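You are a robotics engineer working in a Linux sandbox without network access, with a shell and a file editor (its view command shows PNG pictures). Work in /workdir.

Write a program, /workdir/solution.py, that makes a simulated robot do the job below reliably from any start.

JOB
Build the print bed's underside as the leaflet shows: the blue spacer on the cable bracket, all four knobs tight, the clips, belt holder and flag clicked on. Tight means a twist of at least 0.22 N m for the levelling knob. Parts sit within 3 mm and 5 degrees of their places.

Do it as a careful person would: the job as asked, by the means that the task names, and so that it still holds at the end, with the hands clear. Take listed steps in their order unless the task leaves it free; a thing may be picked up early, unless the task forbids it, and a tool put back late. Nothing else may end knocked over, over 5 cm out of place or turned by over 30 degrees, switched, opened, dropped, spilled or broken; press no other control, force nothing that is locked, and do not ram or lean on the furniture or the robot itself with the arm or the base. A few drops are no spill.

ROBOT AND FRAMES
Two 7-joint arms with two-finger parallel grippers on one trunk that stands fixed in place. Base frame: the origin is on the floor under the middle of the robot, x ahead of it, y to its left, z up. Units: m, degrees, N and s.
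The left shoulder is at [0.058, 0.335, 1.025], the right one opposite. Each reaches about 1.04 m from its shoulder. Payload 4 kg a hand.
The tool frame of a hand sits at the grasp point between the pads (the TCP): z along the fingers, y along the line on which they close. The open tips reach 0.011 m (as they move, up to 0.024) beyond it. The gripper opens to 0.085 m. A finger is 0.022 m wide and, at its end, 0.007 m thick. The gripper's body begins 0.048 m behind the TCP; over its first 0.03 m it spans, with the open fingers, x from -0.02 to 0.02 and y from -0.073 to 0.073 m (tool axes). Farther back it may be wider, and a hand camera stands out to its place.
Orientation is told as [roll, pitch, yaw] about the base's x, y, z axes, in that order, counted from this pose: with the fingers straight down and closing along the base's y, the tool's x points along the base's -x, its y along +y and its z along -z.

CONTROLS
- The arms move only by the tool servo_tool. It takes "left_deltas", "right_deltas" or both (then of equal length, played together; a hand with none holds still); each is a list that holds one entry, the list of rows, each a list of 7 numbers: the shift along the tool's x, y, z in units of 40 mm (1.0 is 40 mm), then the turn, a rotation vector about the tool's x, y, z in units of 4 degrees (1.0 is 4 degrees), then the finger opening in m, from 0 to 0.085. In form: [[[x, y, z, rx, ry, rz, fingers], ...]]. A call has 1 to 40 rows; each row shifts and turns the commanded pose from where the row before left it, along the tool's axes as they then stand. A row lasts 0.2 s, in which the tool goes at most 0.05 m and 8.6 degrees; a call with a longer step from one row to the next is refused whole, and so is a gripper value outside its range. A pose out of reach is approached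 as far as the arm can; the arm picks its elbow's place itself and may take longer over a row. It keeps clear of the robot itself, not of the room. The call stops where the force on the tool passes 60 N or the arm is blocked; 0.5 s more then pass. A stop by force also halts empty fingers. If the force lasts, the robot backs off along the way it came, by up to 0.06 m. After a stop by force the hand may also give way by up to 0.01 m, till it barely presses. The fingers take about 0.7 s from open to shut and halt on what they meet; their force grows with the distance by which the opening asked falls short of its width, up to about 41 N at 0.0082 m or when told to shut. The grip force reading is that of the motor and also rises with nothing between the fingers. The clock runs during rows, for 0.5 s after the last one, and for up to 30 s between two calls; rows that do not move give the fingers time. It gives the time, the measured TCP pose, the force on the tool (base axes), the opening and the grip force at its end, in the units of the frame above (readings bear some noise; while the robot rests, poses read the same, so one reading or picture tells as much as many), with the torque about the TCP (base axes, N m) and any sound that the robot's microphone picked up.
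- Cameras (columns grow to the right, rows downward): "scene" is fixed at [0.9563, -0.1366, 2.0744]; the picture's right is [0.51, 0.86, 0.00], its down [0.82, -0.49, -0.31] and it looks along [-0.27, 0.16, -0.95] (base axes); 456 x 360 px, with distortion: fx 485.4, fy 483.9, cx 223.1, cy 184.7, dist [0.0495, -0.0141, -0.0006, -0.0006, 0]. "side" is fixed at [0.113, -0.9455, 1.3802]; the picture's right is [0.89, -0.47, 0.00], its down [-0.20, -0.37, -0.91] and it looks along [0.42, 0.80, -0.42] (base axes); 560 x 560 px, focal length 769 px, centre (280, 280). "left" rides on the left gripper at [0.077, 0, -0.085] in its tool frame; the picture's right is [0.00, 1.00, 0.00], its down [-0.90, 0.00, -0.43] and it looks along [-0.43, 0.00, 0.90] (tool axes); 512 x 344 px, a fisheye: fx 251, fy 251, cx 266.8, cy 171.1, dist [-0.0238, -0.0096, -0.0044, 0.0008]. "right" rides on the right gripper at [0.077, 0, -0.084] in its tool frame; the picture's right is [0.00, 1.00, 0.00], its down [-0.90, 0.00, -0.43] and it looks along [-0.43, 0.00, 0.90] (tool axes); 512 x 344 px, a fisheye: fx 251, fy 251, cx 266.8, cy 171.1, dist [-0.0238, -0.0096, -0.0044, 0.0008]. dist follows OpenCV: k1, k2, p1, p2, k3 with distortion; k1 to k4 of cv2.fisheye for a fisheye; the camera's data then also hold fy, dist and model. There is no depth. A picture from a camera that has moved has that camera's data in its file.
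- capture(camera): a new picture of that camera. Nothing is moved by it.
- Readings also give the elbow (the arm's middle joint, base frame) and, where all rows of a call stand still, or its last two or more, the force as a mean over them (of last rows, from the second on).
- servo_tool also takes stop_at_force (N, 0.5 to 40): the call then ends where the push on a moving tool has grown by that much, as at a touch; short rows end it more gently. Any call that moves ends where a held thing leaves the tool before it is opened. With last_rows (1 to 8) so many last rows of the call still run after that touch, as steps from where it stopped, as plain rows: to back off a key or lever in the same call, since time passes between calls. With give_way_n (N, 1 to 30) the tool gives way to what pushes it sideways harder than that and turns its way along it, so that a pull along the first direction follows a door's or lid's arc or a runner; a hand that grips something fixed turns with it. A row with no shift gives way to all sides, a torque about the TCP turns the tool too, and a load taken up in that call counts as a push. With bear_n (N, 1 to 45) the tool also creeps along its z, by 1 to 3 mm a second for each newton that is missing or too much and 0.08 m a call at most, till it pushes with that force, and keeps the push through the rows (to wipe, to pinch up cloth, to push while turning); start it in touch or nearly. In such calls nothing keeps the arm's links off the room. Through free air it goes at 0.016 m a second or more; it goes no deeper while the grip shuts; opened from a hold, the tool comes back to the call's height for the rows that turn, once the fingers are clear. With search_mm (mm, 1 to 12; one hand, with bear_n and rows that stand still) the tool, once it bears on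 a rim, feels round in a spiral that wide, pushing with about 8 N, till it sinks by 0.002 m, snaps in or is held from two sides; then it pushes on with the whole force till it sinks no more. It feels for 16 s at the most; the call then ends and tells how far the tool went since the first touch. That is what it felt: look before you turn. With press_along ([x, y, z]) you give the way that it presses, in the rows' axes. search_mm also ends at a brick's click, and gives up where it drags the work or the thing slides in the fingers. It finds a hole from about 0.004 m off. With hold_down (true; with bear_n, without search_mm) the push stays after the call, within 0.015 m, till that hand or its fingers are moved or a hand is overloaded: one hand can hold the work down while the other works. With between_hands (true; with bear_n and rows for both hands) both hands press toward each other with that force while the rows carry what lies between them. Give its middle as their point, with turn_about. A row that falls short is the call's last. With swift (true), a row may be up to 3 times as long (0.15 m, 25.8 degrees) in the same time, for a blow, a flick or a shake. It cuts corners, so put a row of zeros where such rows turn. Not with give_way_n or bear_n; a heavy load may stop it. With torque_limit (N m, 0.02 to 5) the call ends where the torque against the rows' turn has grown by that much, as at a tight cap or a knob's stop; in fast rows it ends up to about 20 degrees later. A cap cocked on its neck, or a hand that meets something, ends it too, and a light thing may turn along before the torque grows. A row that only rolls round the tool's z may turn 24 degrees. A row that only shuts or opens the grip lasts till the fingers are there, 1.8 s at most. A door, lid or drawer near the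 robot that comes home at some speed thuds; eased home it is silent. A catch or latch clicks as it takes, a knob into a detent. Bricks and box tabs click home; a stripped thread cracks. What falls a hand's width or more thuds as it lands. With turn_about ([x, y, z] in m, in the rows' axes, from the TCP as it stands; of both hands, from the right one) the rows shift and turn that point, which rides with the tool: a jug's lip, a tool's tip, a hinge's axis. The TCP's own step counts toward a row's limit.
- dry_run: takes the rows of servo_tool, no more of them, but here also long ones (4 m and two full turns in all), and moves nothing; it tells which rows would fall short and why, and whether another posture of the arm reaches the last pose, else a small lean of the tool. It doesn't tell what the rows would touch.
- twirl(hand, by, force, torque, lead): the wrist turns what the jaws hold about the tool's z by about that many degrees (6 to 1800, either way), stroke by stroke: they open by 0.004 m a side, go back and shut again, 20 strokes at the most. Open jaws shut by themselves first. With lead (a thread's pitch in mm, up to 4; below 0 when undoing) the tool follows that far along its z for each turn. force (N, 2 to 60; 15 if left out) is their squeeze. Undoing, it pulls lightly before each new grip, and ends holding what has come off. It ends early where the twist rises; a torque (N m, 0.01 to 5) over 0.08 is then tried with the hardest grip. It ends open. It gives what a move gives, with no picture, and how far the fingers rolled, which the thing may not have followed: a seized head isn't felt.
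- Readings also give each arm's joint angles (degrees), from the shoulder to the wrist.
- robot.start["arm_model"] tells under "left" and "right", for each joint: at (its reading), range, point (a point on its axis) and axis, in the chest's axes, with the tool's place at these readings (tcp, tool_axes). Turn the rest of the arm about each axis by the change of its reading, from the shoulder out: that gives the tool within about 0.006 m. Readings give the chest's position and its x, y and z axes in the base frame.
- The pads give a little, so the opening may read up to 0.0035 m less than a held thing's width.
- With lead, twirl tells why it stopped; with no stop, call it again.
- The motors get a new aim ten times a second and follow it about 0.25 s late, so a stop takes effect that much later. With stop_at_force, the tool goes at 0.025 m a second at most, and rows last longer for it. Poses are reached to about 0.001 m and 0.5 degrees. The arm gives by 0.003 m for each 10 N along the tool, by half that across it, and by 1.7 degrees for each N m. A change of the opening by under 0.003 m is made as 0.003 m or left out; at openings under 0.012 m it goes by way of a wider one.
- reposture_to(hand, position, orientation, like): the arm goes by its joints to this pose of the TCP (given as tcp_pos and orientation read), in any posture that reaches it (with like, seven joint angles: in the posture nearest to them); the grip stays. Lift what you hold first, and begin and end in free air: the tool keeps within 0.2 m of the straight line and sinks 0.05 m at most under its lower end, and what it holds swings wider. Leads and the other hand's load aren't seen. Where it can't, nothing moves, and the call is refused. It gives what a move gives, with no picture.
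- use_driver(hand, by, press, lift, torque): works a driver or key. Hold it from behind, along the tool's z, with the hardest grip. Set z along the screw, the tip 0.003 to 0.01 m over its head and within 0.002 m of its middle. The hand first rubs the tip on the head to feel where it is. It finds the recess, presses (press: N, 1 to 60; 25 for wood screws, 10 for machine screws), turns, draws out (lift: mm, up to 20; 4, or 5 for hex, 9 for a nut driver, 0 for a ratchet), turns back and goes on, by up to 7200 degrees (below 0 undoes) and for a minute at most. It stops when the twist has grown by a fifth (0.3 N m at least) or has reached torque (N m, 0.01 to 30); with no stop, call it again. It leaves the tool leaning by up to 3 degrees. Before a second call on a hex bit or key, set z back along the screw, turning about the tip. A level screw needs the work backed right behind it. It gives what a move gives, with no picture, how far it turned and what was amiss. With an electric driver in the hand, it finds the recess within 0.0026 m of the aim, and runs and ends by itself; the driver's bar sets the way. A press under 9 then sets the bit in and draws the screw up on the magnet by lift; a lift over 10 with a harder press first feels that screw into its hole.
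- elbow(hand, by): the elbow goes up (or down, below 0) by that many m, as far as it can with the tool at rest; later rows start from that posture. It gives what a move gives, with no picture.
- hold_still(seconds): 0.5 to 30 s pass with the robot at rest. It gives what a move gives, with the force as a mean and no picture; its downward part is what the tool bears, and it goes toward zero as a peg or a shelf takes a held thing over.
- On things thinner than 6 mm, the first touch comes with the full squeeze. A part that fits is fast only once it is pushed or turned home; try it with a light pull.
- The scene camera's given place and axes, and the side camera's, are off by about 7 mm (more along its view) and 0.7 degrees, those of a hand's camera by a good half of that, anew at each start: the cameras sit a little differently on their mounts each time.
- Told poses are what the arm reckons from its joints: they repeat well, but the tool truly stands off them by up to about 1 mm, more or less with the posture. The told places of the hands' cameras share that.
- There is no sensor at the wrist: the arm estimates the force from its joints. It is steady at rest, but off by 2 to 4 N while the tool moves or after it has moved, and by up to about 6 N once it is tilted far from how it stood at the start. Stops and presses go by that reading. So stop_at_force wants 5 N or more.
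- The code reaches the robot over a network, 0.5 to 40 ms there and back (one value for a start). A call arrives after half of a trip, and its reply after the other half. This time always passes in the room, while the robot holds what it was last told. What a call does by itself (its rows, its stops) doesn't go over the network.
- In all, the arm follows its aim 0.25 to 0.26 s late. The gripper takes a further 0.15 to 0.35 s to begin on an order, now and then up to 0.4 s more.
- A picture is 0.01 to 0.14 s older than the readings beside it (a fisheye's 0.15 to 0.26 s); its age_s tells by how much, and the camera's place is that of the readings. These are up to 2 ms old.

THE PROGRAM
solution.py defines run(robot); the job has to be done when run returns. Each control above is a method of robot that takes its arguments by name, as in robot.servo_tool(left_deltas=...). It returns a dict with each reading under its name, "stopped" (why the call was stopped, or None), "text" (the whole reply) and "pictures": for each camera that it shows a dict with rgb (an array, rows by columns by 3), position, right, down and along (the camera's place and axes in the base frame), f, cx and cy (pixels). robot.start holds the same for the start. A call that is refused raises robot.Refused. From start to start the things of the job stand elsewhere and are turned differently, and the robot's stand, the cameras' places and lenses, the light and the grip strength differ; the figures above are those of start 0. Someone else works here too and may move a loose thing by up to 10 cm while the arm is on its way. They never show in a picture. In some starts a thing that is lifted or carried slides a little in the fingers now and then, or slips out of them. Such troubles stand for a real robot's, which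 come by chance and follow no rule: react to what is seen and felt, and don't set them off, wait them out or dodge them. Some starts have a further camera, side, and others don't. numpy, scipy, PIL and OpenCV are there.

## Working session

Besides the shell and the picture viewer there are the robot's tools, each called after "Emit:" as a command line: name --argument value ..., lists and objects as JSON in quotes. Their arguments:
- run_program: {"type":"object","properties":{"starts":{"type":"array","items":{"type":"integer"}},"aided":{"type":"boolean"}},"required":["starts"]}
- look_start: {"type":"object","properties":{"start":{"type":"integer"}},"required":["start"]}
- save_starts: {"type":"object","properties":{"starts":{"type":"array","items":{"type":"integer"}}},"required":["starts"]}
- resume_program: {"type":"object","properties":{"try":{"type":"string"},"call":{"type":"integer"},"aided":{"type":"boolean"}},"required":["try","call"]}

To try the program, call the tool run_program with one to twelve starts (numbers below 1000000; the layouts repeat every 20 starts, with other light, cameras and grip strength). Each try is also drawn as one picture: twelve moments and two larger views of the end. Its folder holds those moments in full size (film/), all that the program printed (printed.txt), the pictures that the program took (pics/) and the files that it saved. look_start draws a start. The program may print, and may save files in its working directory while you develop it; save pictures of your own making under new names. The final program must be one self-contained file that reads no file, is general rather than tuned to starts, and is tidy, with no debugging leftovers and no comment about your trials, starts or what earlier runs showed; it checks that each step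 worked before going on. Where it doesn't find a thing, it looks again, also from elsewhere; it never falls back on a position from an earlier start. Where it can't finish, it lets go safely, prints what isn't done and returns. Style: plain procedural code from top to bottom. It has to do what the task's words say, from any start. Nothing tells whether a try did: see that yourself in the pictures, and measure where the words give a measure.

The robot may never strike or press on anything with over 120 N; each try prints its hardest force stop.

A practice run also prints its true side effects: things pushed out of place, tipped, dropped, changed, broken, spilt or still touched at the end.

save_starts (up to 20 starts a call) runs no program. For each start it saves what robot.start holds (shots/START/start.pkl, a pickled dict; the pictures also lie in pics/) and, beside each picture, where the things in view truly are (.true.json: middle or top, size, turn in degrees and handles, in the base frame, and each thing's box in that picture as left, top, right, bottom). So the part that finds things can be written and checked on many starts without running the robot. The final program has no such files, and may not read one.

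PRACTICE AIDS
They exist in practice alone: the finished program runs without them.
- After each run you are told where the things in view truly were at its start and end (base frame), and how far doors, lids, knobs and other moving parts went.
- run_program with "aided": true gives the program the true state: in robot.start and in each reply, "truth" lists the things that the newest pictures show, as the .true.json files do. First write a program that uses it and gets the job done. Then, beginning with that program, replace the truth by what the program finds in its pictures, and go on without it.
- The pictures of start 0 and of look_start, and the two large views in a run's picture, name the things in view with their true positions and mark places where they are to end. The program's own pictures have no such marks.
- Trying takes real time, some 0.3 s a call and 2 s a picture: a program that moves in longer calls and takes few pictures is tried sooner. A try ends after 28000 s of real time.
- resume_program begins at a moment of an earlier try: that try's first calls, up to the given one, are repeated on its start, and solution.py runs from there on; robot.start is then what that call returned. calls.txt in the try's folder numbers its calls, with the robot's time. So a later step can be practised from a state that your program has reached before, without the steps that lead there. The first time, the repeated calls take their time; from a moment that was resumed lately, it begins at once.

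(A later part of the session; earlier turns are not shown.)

```bash
cd /workdir && ls && wc -l src/*.py
```

```text
ba.json
ba.py
base0.py
base1.py
build.py
ds.py
e2.py
e3.py
e4.py
e5.py
e6.py
e7.py
ed.py
ev.sh
evd.py
exp1.py
fb.py
fit0.py
geo.py
kin.py
ld.py
lg.sh
lint.py
mk.sh
o1.py
o2.py
o3.py
pics
runs
sh.sh
sheet.py
shots
shw.py
solution.py
src
start0
t1.py
t2.py
t20.py
t21.py
t22.py
t23.py
t24.py
t25.py
t26.py
t27.py
t28.py
t29.py
t3.py
t30.py
t31.py
t32.py
t33.py
t34.py
t35.py
t36.py
t37.py
t38.py
t4.py
t5.py
t6.py
t7.py
t8.py
t9.py
tb.py
tmp
v.py
x1.py
xb.py
y1.py
y2.py
y3.py
   85 src/a_head.py
  163 src/b_models.py
  465 src/c_vision.py
  181 src/d_motion.py
  298 src/e_find.py
  293 src/f_grip.py
  348 src/g_fit.py
   67 src/z_dev.py
 1900 total
```

```bash
cd /workdir && cat src/a_head.py src/b_models.py src/d_motion.py
```

```text
"""Builds the underside of a print bed from its kit, in the order of the leaflet.

Every part is found in the hand cameras' pictures by its colour and then placed exactly by fitting the edges
of a model of it. The parts' sizes are in mm; everything else is in m, degrees and N, in the base frame.
"""
from functools import partial
from itertools import permutations, product
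from operator import itemgetter

import cv2
import numpy as np
from scipy.spatial.transform import Rotation

UP = np.array([0.0, 0.0, 1.0])
FINGERS_DOWN = np.diag([-1.0, 1.0, -1.0])
HANDS = ("left", "right")


class Setback(Exception):
    """Something went wrong with a part, and it has to be looked for and taken anew."""


class GiveUp(Exception):
    """A step can't be finished."""


# ---------------------------------------------------------------- poses

def turn(x=0.0, y=0.0, z=0.0):
    return Rotation.from_euler("xyz", [x, y, z], degrees=True).as_matrix()


def spin(vector):
    return Rotation.from_rotvec(vector, degrees=True).as_matrix()


def spin_of(axes):
    return Rotation.from_matrix(axes).as_rotvec(degrees=True)


def frame(origin=(0, 0, 0), axes=np.eye(3)):
    pose = np.eye(4)
    pose[:3, :3], pose[:3, 3] = axes, origin
    return pose


def at_mm(x, y, z):
    return frame(np.array([x, y, z]) / 1000)


def inverse(pose):
    return np.linalg.inv(pose)


def apply(pose, points):
    return np.asarray(points) @ pose[:3, :3].T + pose[:3, 3]


def shifted(pose, by):
    return frame(by) @ pose


def raised(pose, by):
    return shifted(pose, UP * by)


def length(vectors):
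    return np.linalg.norm(vectors, axis=-1)


def wrap(angle, period=360):
    return (angle + period / 2) % period - period / 2


def yaw_of(axes):
    return np.degrees(np.arctan2(axes[1, 0] - axes[0, 1], axes[0, 0] + axes[1, 1]))


def heading_of(vector):
    return np.degrees(np.arctan2(vector[1], vector[0]))


def tilt_of(axes):
    return np.degrees(np.arccos(np.clip(axes[2, 2], -1, 1)))


# ---------------------------------------------------------------- models of the parts

def prism(outline, low, high, curved=False, pose=np.eye(4)):
    """A convex solid, or a flat mark where low equals high. Each edge names its two corners and two faces."""
    outline = np.array(outline, float)
    n = len(outline)
    corners = np.vstack([np.c_[outline, np.full(n, low)], np.c_[outline, np.full(n, high)]])
    sides = np.roll(outline, -1, 0) - outline
    normals = np.vstack([np.c_[sides[:, 1], -sides[:, 0], np.zeros(n)] / length(sides)[:, None], -UP, UP])
    corners, normals = apply(pose, corners) / 1000, normals @ pose[:3, :3].T
    edges = [(n + i, n + (i + 1) % n, n + 1 if low == high else i, n + 1, False) for i in range(n)]
    if low != high:
        edges += [(i, (i + 1) % n, i, n, False) for i in range(n)]
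        edges += [(i, n + i, (i - 1) % n, i, curved) for i in range(n)]
    return {"corners": corners, "normals": normals, "edges": edges, "mark": low == high,
            "offsets": (normals * corners[[*range(n), 0, n]]).sum(1)}


def box(xs, ys, low, high):
    (x0, x1), (y0, y1) = sorted(xs), sorted(ys)
    return prism([(x0, y0), (x1, y0), (x1, y1), (x0, y1)], low, high)


def block(half_x, half_y, low, high, x=0, y=0):
    return box((x - half_x, x + half_x), (y - half_y, y + half_y), low, high)


def disc(radius, low, high, x=0, y=0, pose=np.eye(4)):
    angles = np.radians(np.arange(0, 360, 12 if radius > 12 else 15 if radius > 4 else 30))
    return prism(np.c_[x + radius * np.cos(angles), y + radius * np.sin(angles)], low, high, True, pose)


def shaded(mark, shade):
    """The mark, known to be darker (-1) or brighter (1) than what lies around it."""
    return {**mark, "shade": shade}


def make_model(solids):
    """Points along all edges that lie on the outside, with their directions and the normals beside them."""
    rows = []
    for solid in solids:
        for i, j, a, b, curved in solid["edges"]:
            start, span = solid["corners"][i], solid["corners"][j] - solid["corners"][i]
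            count = int(np.clip(round(length(span) / 0.0012), 1, 50))
            points = start + np.outer((np.arange(count) + 0.5) / count, span)
            for other in solids:
                if other is not solid and not other["mark"] and not solid["mark"]:
                    points = points[(points @ other["normals"].T - other["offsets"]).max(1) > 5e-5]
            edge = [*span / length(span), *solid["normals"][a], *solid["normals"][b], curved, solid.get("shade", 0)]
            rows += [[*point, *edge] for point in points]
    rows, solids = np.array(rows), [solid for solid in solids if not solid["mark"]]
    corners = np.vstack([solid["corners"] for solid in solids])
    return {"points": rows[:, :3], "along": rows[:, 3:6], "face_a": rows[:, 6:9], "face_b": rows[:, 9:12],
            "curved": rows[:, 12] > 0, "shade": rows[:, 13], "solids": solids, "corners": corners,
            "middle": (corners.min(0) + corners.max(0)) / 2}


BOTH = (-1, 1)
SCREWS = [(75, 75), (75, -75), (-75, 75), (-75, -75)]       # the first stands beside the terminal block
SEATS = [(26, 37.1), (-26, 37.1), (0, -37.1)]
FLAG_TAB = (-39.1, -24.1)
BED_TOP, SCREW_TOP = 4.0, 32.0
SHEET_SIDE = 0.1752
BOARD = block(142, 383, -8, 0, 14)                          # the kit's board, as it lies under the bed
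CRADLE = 0.001                                              # a bearing lies up to twice this far off the board


def carriage_solids():
    solids = [block(48.3, 56.3, 0, 4), block(10, 3.3, 4, 12.2), block(3.4, 5.8, 4, 12, *FLAG_TAB)]
    tip = [(106.1 + 9 * np.cos(a), 9 * np.sin(a)) for a in np.radians(np.linspace(-90, 90, 9))]
    for x, y in SCREWS:
        arm = frame(axes=turn(z=heading_of((x, y))))
        solids += [prism([(55, -9), *tip, (55, 9)], 0, 4, True, arm), disc(2.8, 4, 4, x, y)]
    for x, y in SEATS:
        solids.append(block(18, 13, 4, 5.5, x, y))
        for side in BOTH:
            solids += [block(1.7, 8.8, 5.5, 9.5, x + side * 16.3, y), block(9.5, 1.65, 5.5, 11.5, x, y + side * 11.35)]
            solids += [block(1.5, 1.65, 4, 11.5, x + end * 8, y + side * 14.65) for end in BOTH]
    return solids


def tip_reach(gap):
    """How far the finger tips lie beyond the TCP at this opening."""
    return np.sqrt(0.05715 ** 2 - (gap / 2 - 0.0055) ** 2) - 0.03295


def gripper_solids(gap):
    """A generous hull of what the gripper hides."""
    half, tip = gap * 500, tip_reach(gap) * 1000
    solids = [block(40, 70, -120, -76), block(22, 74, -76, -46)]
    for side in BOTH:
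        solids += [box((-11.8, 11.8), (side * (half + 0.1), side * (half + 8)), tip - 40, tip + 0.8),
                   box((-12, 12), (side * (half + 6), side * (half + 15)), tip - 40, tip - 4),
                   box((-20, 20), (side * min(half, 12), side * (half + 45)), tip - 75, tip - 33)]
    return solids


SOLIDS = {
    "bed": [shaded(block(87.6, 87.6, 4.1, 4.1), -1), shaded(block(9, 14.3, 4.1, 4.1), 1),
            shaded(box((9, 84.8), (-5.5, 5.5), 4.1, 4.1), 1), box((72, 87), (22, 52), 4.1, 15)]
           + [shaded(block(4.5, 3.5, 15, 15, 79.5, y), -1) for y in (29.6, 44.6)]
           + [disc(2.2, 4.1, SCREW_TOP, x, y) for x, y in SCREWS],
    "sheet": [block(87, 87, 0, BED_TOP)],
    "rim": [block(*half, 0, BED_TOP, *middle) for side in BOTH
            for half, middle in (((5, 97), (92 * side, 0)), ((97, 5), (0, 92 * side)))],
    "cable bracket": [box((-10, 42), (-10, 10), 4, 7.7), box((16.2, 42), (-10, 10), 0, 4), disc(2.6, 7.7, 7.7)]
                     + [box((20.4, 42), (5 * side, 10 * side), 7.7, 17.6) for side in BOTH],
    "blue spacer": [disc(7.9, 0, 13.8), disc(2.7, 13.8, 13.8)],
    "red spacer": [disc(7.9, 0, 18), disc(2.7, 18, 18)],
    "carriage": carriage_solids(),
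    "knob": [disc(17.5, 6.2, 16), disc(6, 0, 6.2), disc(2.85, 16, 16), disc(4.3, 16, 16)],
    "bearing": [disc(9.45, -14.4, 14.4, pose=frame((0, 0, 9.5), turn(y=90)))]
               + [disc(7.5, 14.4, 14.4, pose=frame((0, 0, 9.5), turn(y=90 * side))) for side in BOTH],
    "clip": [block(5.95, 16.5, 22, 25.4)] + [block(5.95, 1.5, 0, 22, 0, 15 * side) for side in BOTH],
    "flag": [block(7.4, 9.9, 0, 14), block(1.4, 9.9, 14, 26)],
    "belt holder": [block(14.9, 7.9, 0, 12.4)] + [block(14.9, 3.3, 12.4, 20.1, 0, 4.6 * side) for side in BOTH],
}
MODELS = {kind: make_model(solids) for kind, solids in SOLIDS.items()}


# period: the turn after which a part looks the same (0: round). The fingers take it at 'grip', closing at the angle
# 'across' to its y, with their lowest corner 'low' above its foot. It can first touch 'entry' above its place.
# A tight part resists all the way in.
PARTS = {
    "cable bracket": {"colour": "teal", "period": 360, "grip": (28, 0), "width": 20, "low": 3.5, "entry": 28},
    "blue spacer": {"colour": "blue", "period": 0, "width": 15.8, "low": 5, "entry": 24},
    "red spacer": {"colour": "brick", "period": 0, "width": 15.8, "low": 5, "entry": 28},
    "carriage": {"colour": "pale", "period": 360, "width": 6.6, "low": 5.3, "entry": 10},
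    "knob": {"colour": "red", "period": 0, "width": 35, "low": 3, "entry": 1.8},
    "bearing": {"colour": "pale", "period": 180, "across": 90, "width": 29, "low": 5.5, "entry": 6.5},
    "clip": {"colour": "orange", "period": 180, "width": 33, "low": 11.5, "entry": 8.5, "clicks": True},
    "flag": {"colour": "pale", "period": 180, "width": 20, "low": 4, "entry": 8, "clicks": True},
    "belt holder": {"colour": "yellow", "period": 180, "across": 90, "width": 30, "low": 5, "entry": 8, "clicks": True,
                    "tight": True},
}

# The ways in which a part can lie, as turns about x and y, each with the period of its look from above.
RESTS = {
    "cable bracket": [((0, 0), 360), ((90, 0), 360), ((-90, 0), 360), ((180, 0), 360)],
    "blue spacer": [((0, 0), 1), ((90, 0), 180)],
    "red spacer": [((0, 0), 1), ((90, 0), 180)],
    "knob": [((0, 0), 1), ((180, 0), 1), ((90, 0), 360), ((28, 0), 360)],
    "bearing": [((0, 0), 180), ((0, 90), 1)],
    "clip": [((0, 0), 180), ((180, 0), 180), ((0, 90), 360), ((90, 0), 360)],
    "flag": [((0, 0), 180), ((0, 90), 360), ((90, 0), 360)],
    "belt holder": [((0, 0), 180), ((180, 0), 180), ((90, 0), 360), ((0, 90), 360)],
}

# The leaflet's steps: each part, what it goes on, and its place there. Heights are over the bed's foot.
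CARRIAGE_HEIGHT, KNOB_ON_TIP, KNOB_DOWN = 22.0, 31.0, 26.0
BASES = {"bed": np.eye(4), "carriage": at_mm(0, 0, CARRIAGE_HEIGHT)}
STEPS = [
    ("cable bracket", "bed", at_mm(*SCREWS[0], 0)),
    ("blue spacer", "bed", at_mm(*SCREWS[0], 8)),
    *[("red spacer", "bed", at_mm(*screw, BED_TOP)) for screw in SCREWS[1:]],
    ("carriage", "bed", BASES["carriage"]),
    *[("knob", "bed", at_mm(*screw, KNOB_DOWN)) for screw in SCREWS],
    *[("bearing", "carriage", at_mm(*seat, 5.5)) for seat in SEATS],
    *[("clip", "carriage", at_mm(*seat, 4)) for seat in SEATS],
    ("belt holder", "carriage", at_mm(0, 0, 4)),
    ("flag", "carriage", at_mm(*FLAG_TAB, 4)),
]

# ---------------------------------------------------------------- moving the arms

SIDE = {"left": 1, "right": -1}
WRIST_TO_TCP = 0.3095
ARM_REACH = 0.726
CROSSING = 0.545            # how far a wrist may go from its shoulder toward the other arm
TWIST_RANGE = (18, 295)     # of a hand's camera, away from pointing at its shoulder, within the last joint's range
CAMERA_PLACE, CAMERA_VIEW = np.array([0.077, 0, -0.085]), np.array([-0.43, 0, 0.903])


def call(job, control, **arguments):
    try:
        reply = getattr(job["robot"], control)(**arguments)
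    except job["robot"].Refused as refusal:
        raise Setback(f"the robot refused: {refusal}")
    job["now"] = {**job["now"], **reply}
    job["heard"] += str(reply.get("heard", ""))
    dev_call(job, control, arguments, reply)  #DEV
    return reply


def tool_pose(job, hand):
    return frame(job["now"][hand + "_tcp_pos"], turn(*job["now"][hand + "_orientation"]) @ FINGERS_DOWN)


def hand_axes(yaw, pitch=0.0, roll=0.0):
    return turn(roll, pitch, yaw) @ FINGERS_DOWN


def wrist_offset(job, hand, pose):
    return apply(pose, -WRIST_TO_TCP * UP) - job["shoulder"][hand]


def stretch(job, hand, pose):
    return length(wrist_offset(job, hand, pose))


def heading_to(job, hand, pose):
    return heading_of(wrist_offset(job, hand, pose))


def twist(job, hand, pose):
    return SIDE[hand] * (yaw_of(pose[:3, :3] @ FINGERS_DOWN) - heading_to(job, hand, pose)) % 360


def reachable(job, hand, pose):
    offset = wrist_offset(job, hand, pose)
    return (length(offset) <= ARM_REACH and -SIDE[hand] * offset[1] <= CROSSING
            and TWIST_RANGE[0] <= twist(job, hand, pose) <= TWIST_RANGE[1])


def leaned(job, hand, pose, pivot, limit=ARM_REACH):
    """The pose, leaned about the pivot toward the shoulder as far as the arm's reach needs it."""
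    axis = np.cross(pivot - job["shoulder"][hand], UP)
    for angle in np.arange(0, 45, 0.5):
        leaning = frame(pivot, spin(axis / length(axis) * angle)) @ frame(-pivot) @ pose
        if stretch(job, hand, leaning) <= limit:
            break
    return leaning


def way_between(job, hand, start, goal, step):
    """Poses on a straight line to the goal. The hand turns the way round that its last joint allows."""
    rough = 160 - job["now"][hand + "_joint angles"][6]
    twists = [rough + wrap(twist(job, hand, start) - rough), twist(job, hand, goal)]
    yaws = [heading_to(job, hand, pose) + SIDE[hand] * t for pose, t in zip((start, goal), twists)]
    if length(spin_of(start[:3, :3].T @ goal[:3, :3])) < 15:
        yaws[1] = yaws[0] + wrap(yaws[1] - yaws[0])
    leans = [spin_of(pose[:3, :3] @ hand_axes(yaw).T) for pose, yaw in zip((start, goal), yaws)]
    swing = np.hypot(yaws[1] - yaws[0], length(leans[1] - leans[0]))
    count = int(np.ceil(max(length(goal[:3, 3] - start[:3, 3]) / step, swing / 7.8, 1)))
    limit = max(ARM_REACH, stretch(job, hand, start), stretch(job, hand, goal)) + 0.001
    poses = []
    for share in np.arange(1, count + 1) / count:
        place = start[:3, 3] + share * (goal[:3, 3] - start[:3, 3])
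        axes = spin(leans[0] + share * (leans[1] - leans[0])) @ hand_axes(yaws[0] + share * (yaws[1] - yaws[0]))
        poses.append(leaned(job, hand, frame(place, axes), place, limit))
    return poses


def rows_through(poses, start, opening):
    rows = []
    for last, pose in zip([start, *poses], poses):
        change = inverse(last) @ pose
        shift, turning = change[:3, 3], spin_of(change[:3, :3])
        only_rolls = length(shift) < 1e-6 and length(turning[:2]) < 1e-3
        count = int(max(length(shift) / 0.049, length(turning) / (23.9 if only_rolls else 8.5))) + 1
        for k in range(count):
            row = np.r_[spin(turning * k / count).T @ shift / 0.04, turning / 4] / count
            rows.append([*row.round(5).tolist(), opening])
    return rows


def play(job, hand, poses, **options):
    """Runs the hand through these poses. Returns why it was stopped, or None.

    The rows go on from the commanded pose, which isn't told. job["aim"] keeps track of it.
    """
    rows, aim = rows_through(poses, job["aim"][hand], job["opening"][hand]), poses[-1]
    for first in range(0, len(rows), 40):
        reply = call(job, "servo_tool", **{hand + "_deltas": [rows[first:first + 40]]}, **options)
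        if reply["stopped"]:
            break
    reached = tool_pose(job, hand)
    miss = inverse(aim) @ reached
    shift, turning = miss[:3, 3], spin_of(miss[:3, :3])
    lost_track = reply["stopped"] or "bear_n" in options or length(shift) > 0.003 or length(turning) > 2.5
    job["aim"][hand] = reached if lost_track else aim @ frame(shift * 0.3, spin(turning * 0.3))
    if job["held"] and job["now"][hand + "_finger_gap"] < job["width"] - 0.0046:
        raise Setback("it slipped out of the fingers")
    return reply["stopped"]


def move(job, hand, goal, step=0.035, rest=0, **options):
    return play(job, hand, way_between(job, hand, job["aim"][hand], goal, step) + [goal] * rest, **options)


def set_fingers(job, hand, opening):
    job["opening"][hand] = opening
    play(job, hand, [job["aim"][hand]] * 2)


def travel(job, hand, goal, height, rest=0):
    """Goes up until the TCP is at this height, across and down to the goal."""
    pace = 0.026 if job["held"] else 0.04
    for _ in range(3):
        poses = [job["aim"][hand]]
        if length((goal - poses[0])[:2, 3]) > 0.004 or length(spin_of(goal[:3, :3].T @ poses[0][:3, :3])) > 6:
            rise, fall = height - poses[0][2, 3], height - goal[2, 3]
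            if rise > 0:
                top = raised(poses[0], rise)
                poses += way_between(job, hand, poses[0], leaned(job, hand, top, top[:3, 3]), 0.015)
                poses.append(poses[-1])
            if fall > 0:
                top = raised(goal, fall)
                poses += way_between(job, hand, poses[-1], leaned(job, hand, top, top[:3, 3]), pace)
                poses.append(poses[-1])
            step = 0.012 if fall > 0 else pace
        else:
            step = 0.012
        stopped = play(job, hand, poses[1:] + way_between(job, hand, poses[-1], goal, step) + [goal] * rest)
        if not stopped and length((tool_pose(job, hand) - goal)[:3, 3]) < 0.003:
            return
        if stopped and "left the tool" not in stopped:
            break
    raise Setback("the hand didn't get where it was to go")


def push(job, hand, force, **options):
    """Presses down with this force. The push leans toward the shoulder, since the loaded arm gives outward."""
    aim = job["aim"][hand]
    inward = (job["shoulder"][hand] - aim[:3, 3]) * [1, 1, 0]
    way = inward / length(inward) * (0 if options else 0.27) - UP
    along = aim[:3, :3].T @ way / length(way)
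    return play(job, hand, [aim] * (3 if options else 6), bear_n=force, press_along=along.tolist(), **options)


def ease_off(job, hand):
    """Takes the push back, which the loaded arm would otherwise turn into a lunge."""
    for _ in range(3):
        push(job, hand, 3)
        if job["now"][hand + "_contact_force"][2] < 8:
            break


def view_pose(job, hand, target, distance, yaw, pitch=0.0):
    """The pose from which the hand's camera looks at the target."""
    axes = hand_axes(yaw, pitch)
    return leaned(job, hand, frame(target - axes @ (CAMERA_VIEW * distance + CAMERA_PLACE), axes), target, 0.72)


def lookout_pose(job, hand):
    """Drawn back from the table, with all of it in the camera's view."""
    return frame(job["shoulder"][hand] + [0.42, -0.06 * SIDE[hand], 0.0], hand_axes(15 * SIDE[hand], -15))


def park_pose(job, hand):
    """Out of the other arm's way."""
    return frame(job["shoulder"][hand] + [0.37, 0.11 * SIDE[hand], 0.0], hand_axes(55 * SIDE[hand], -5))
```

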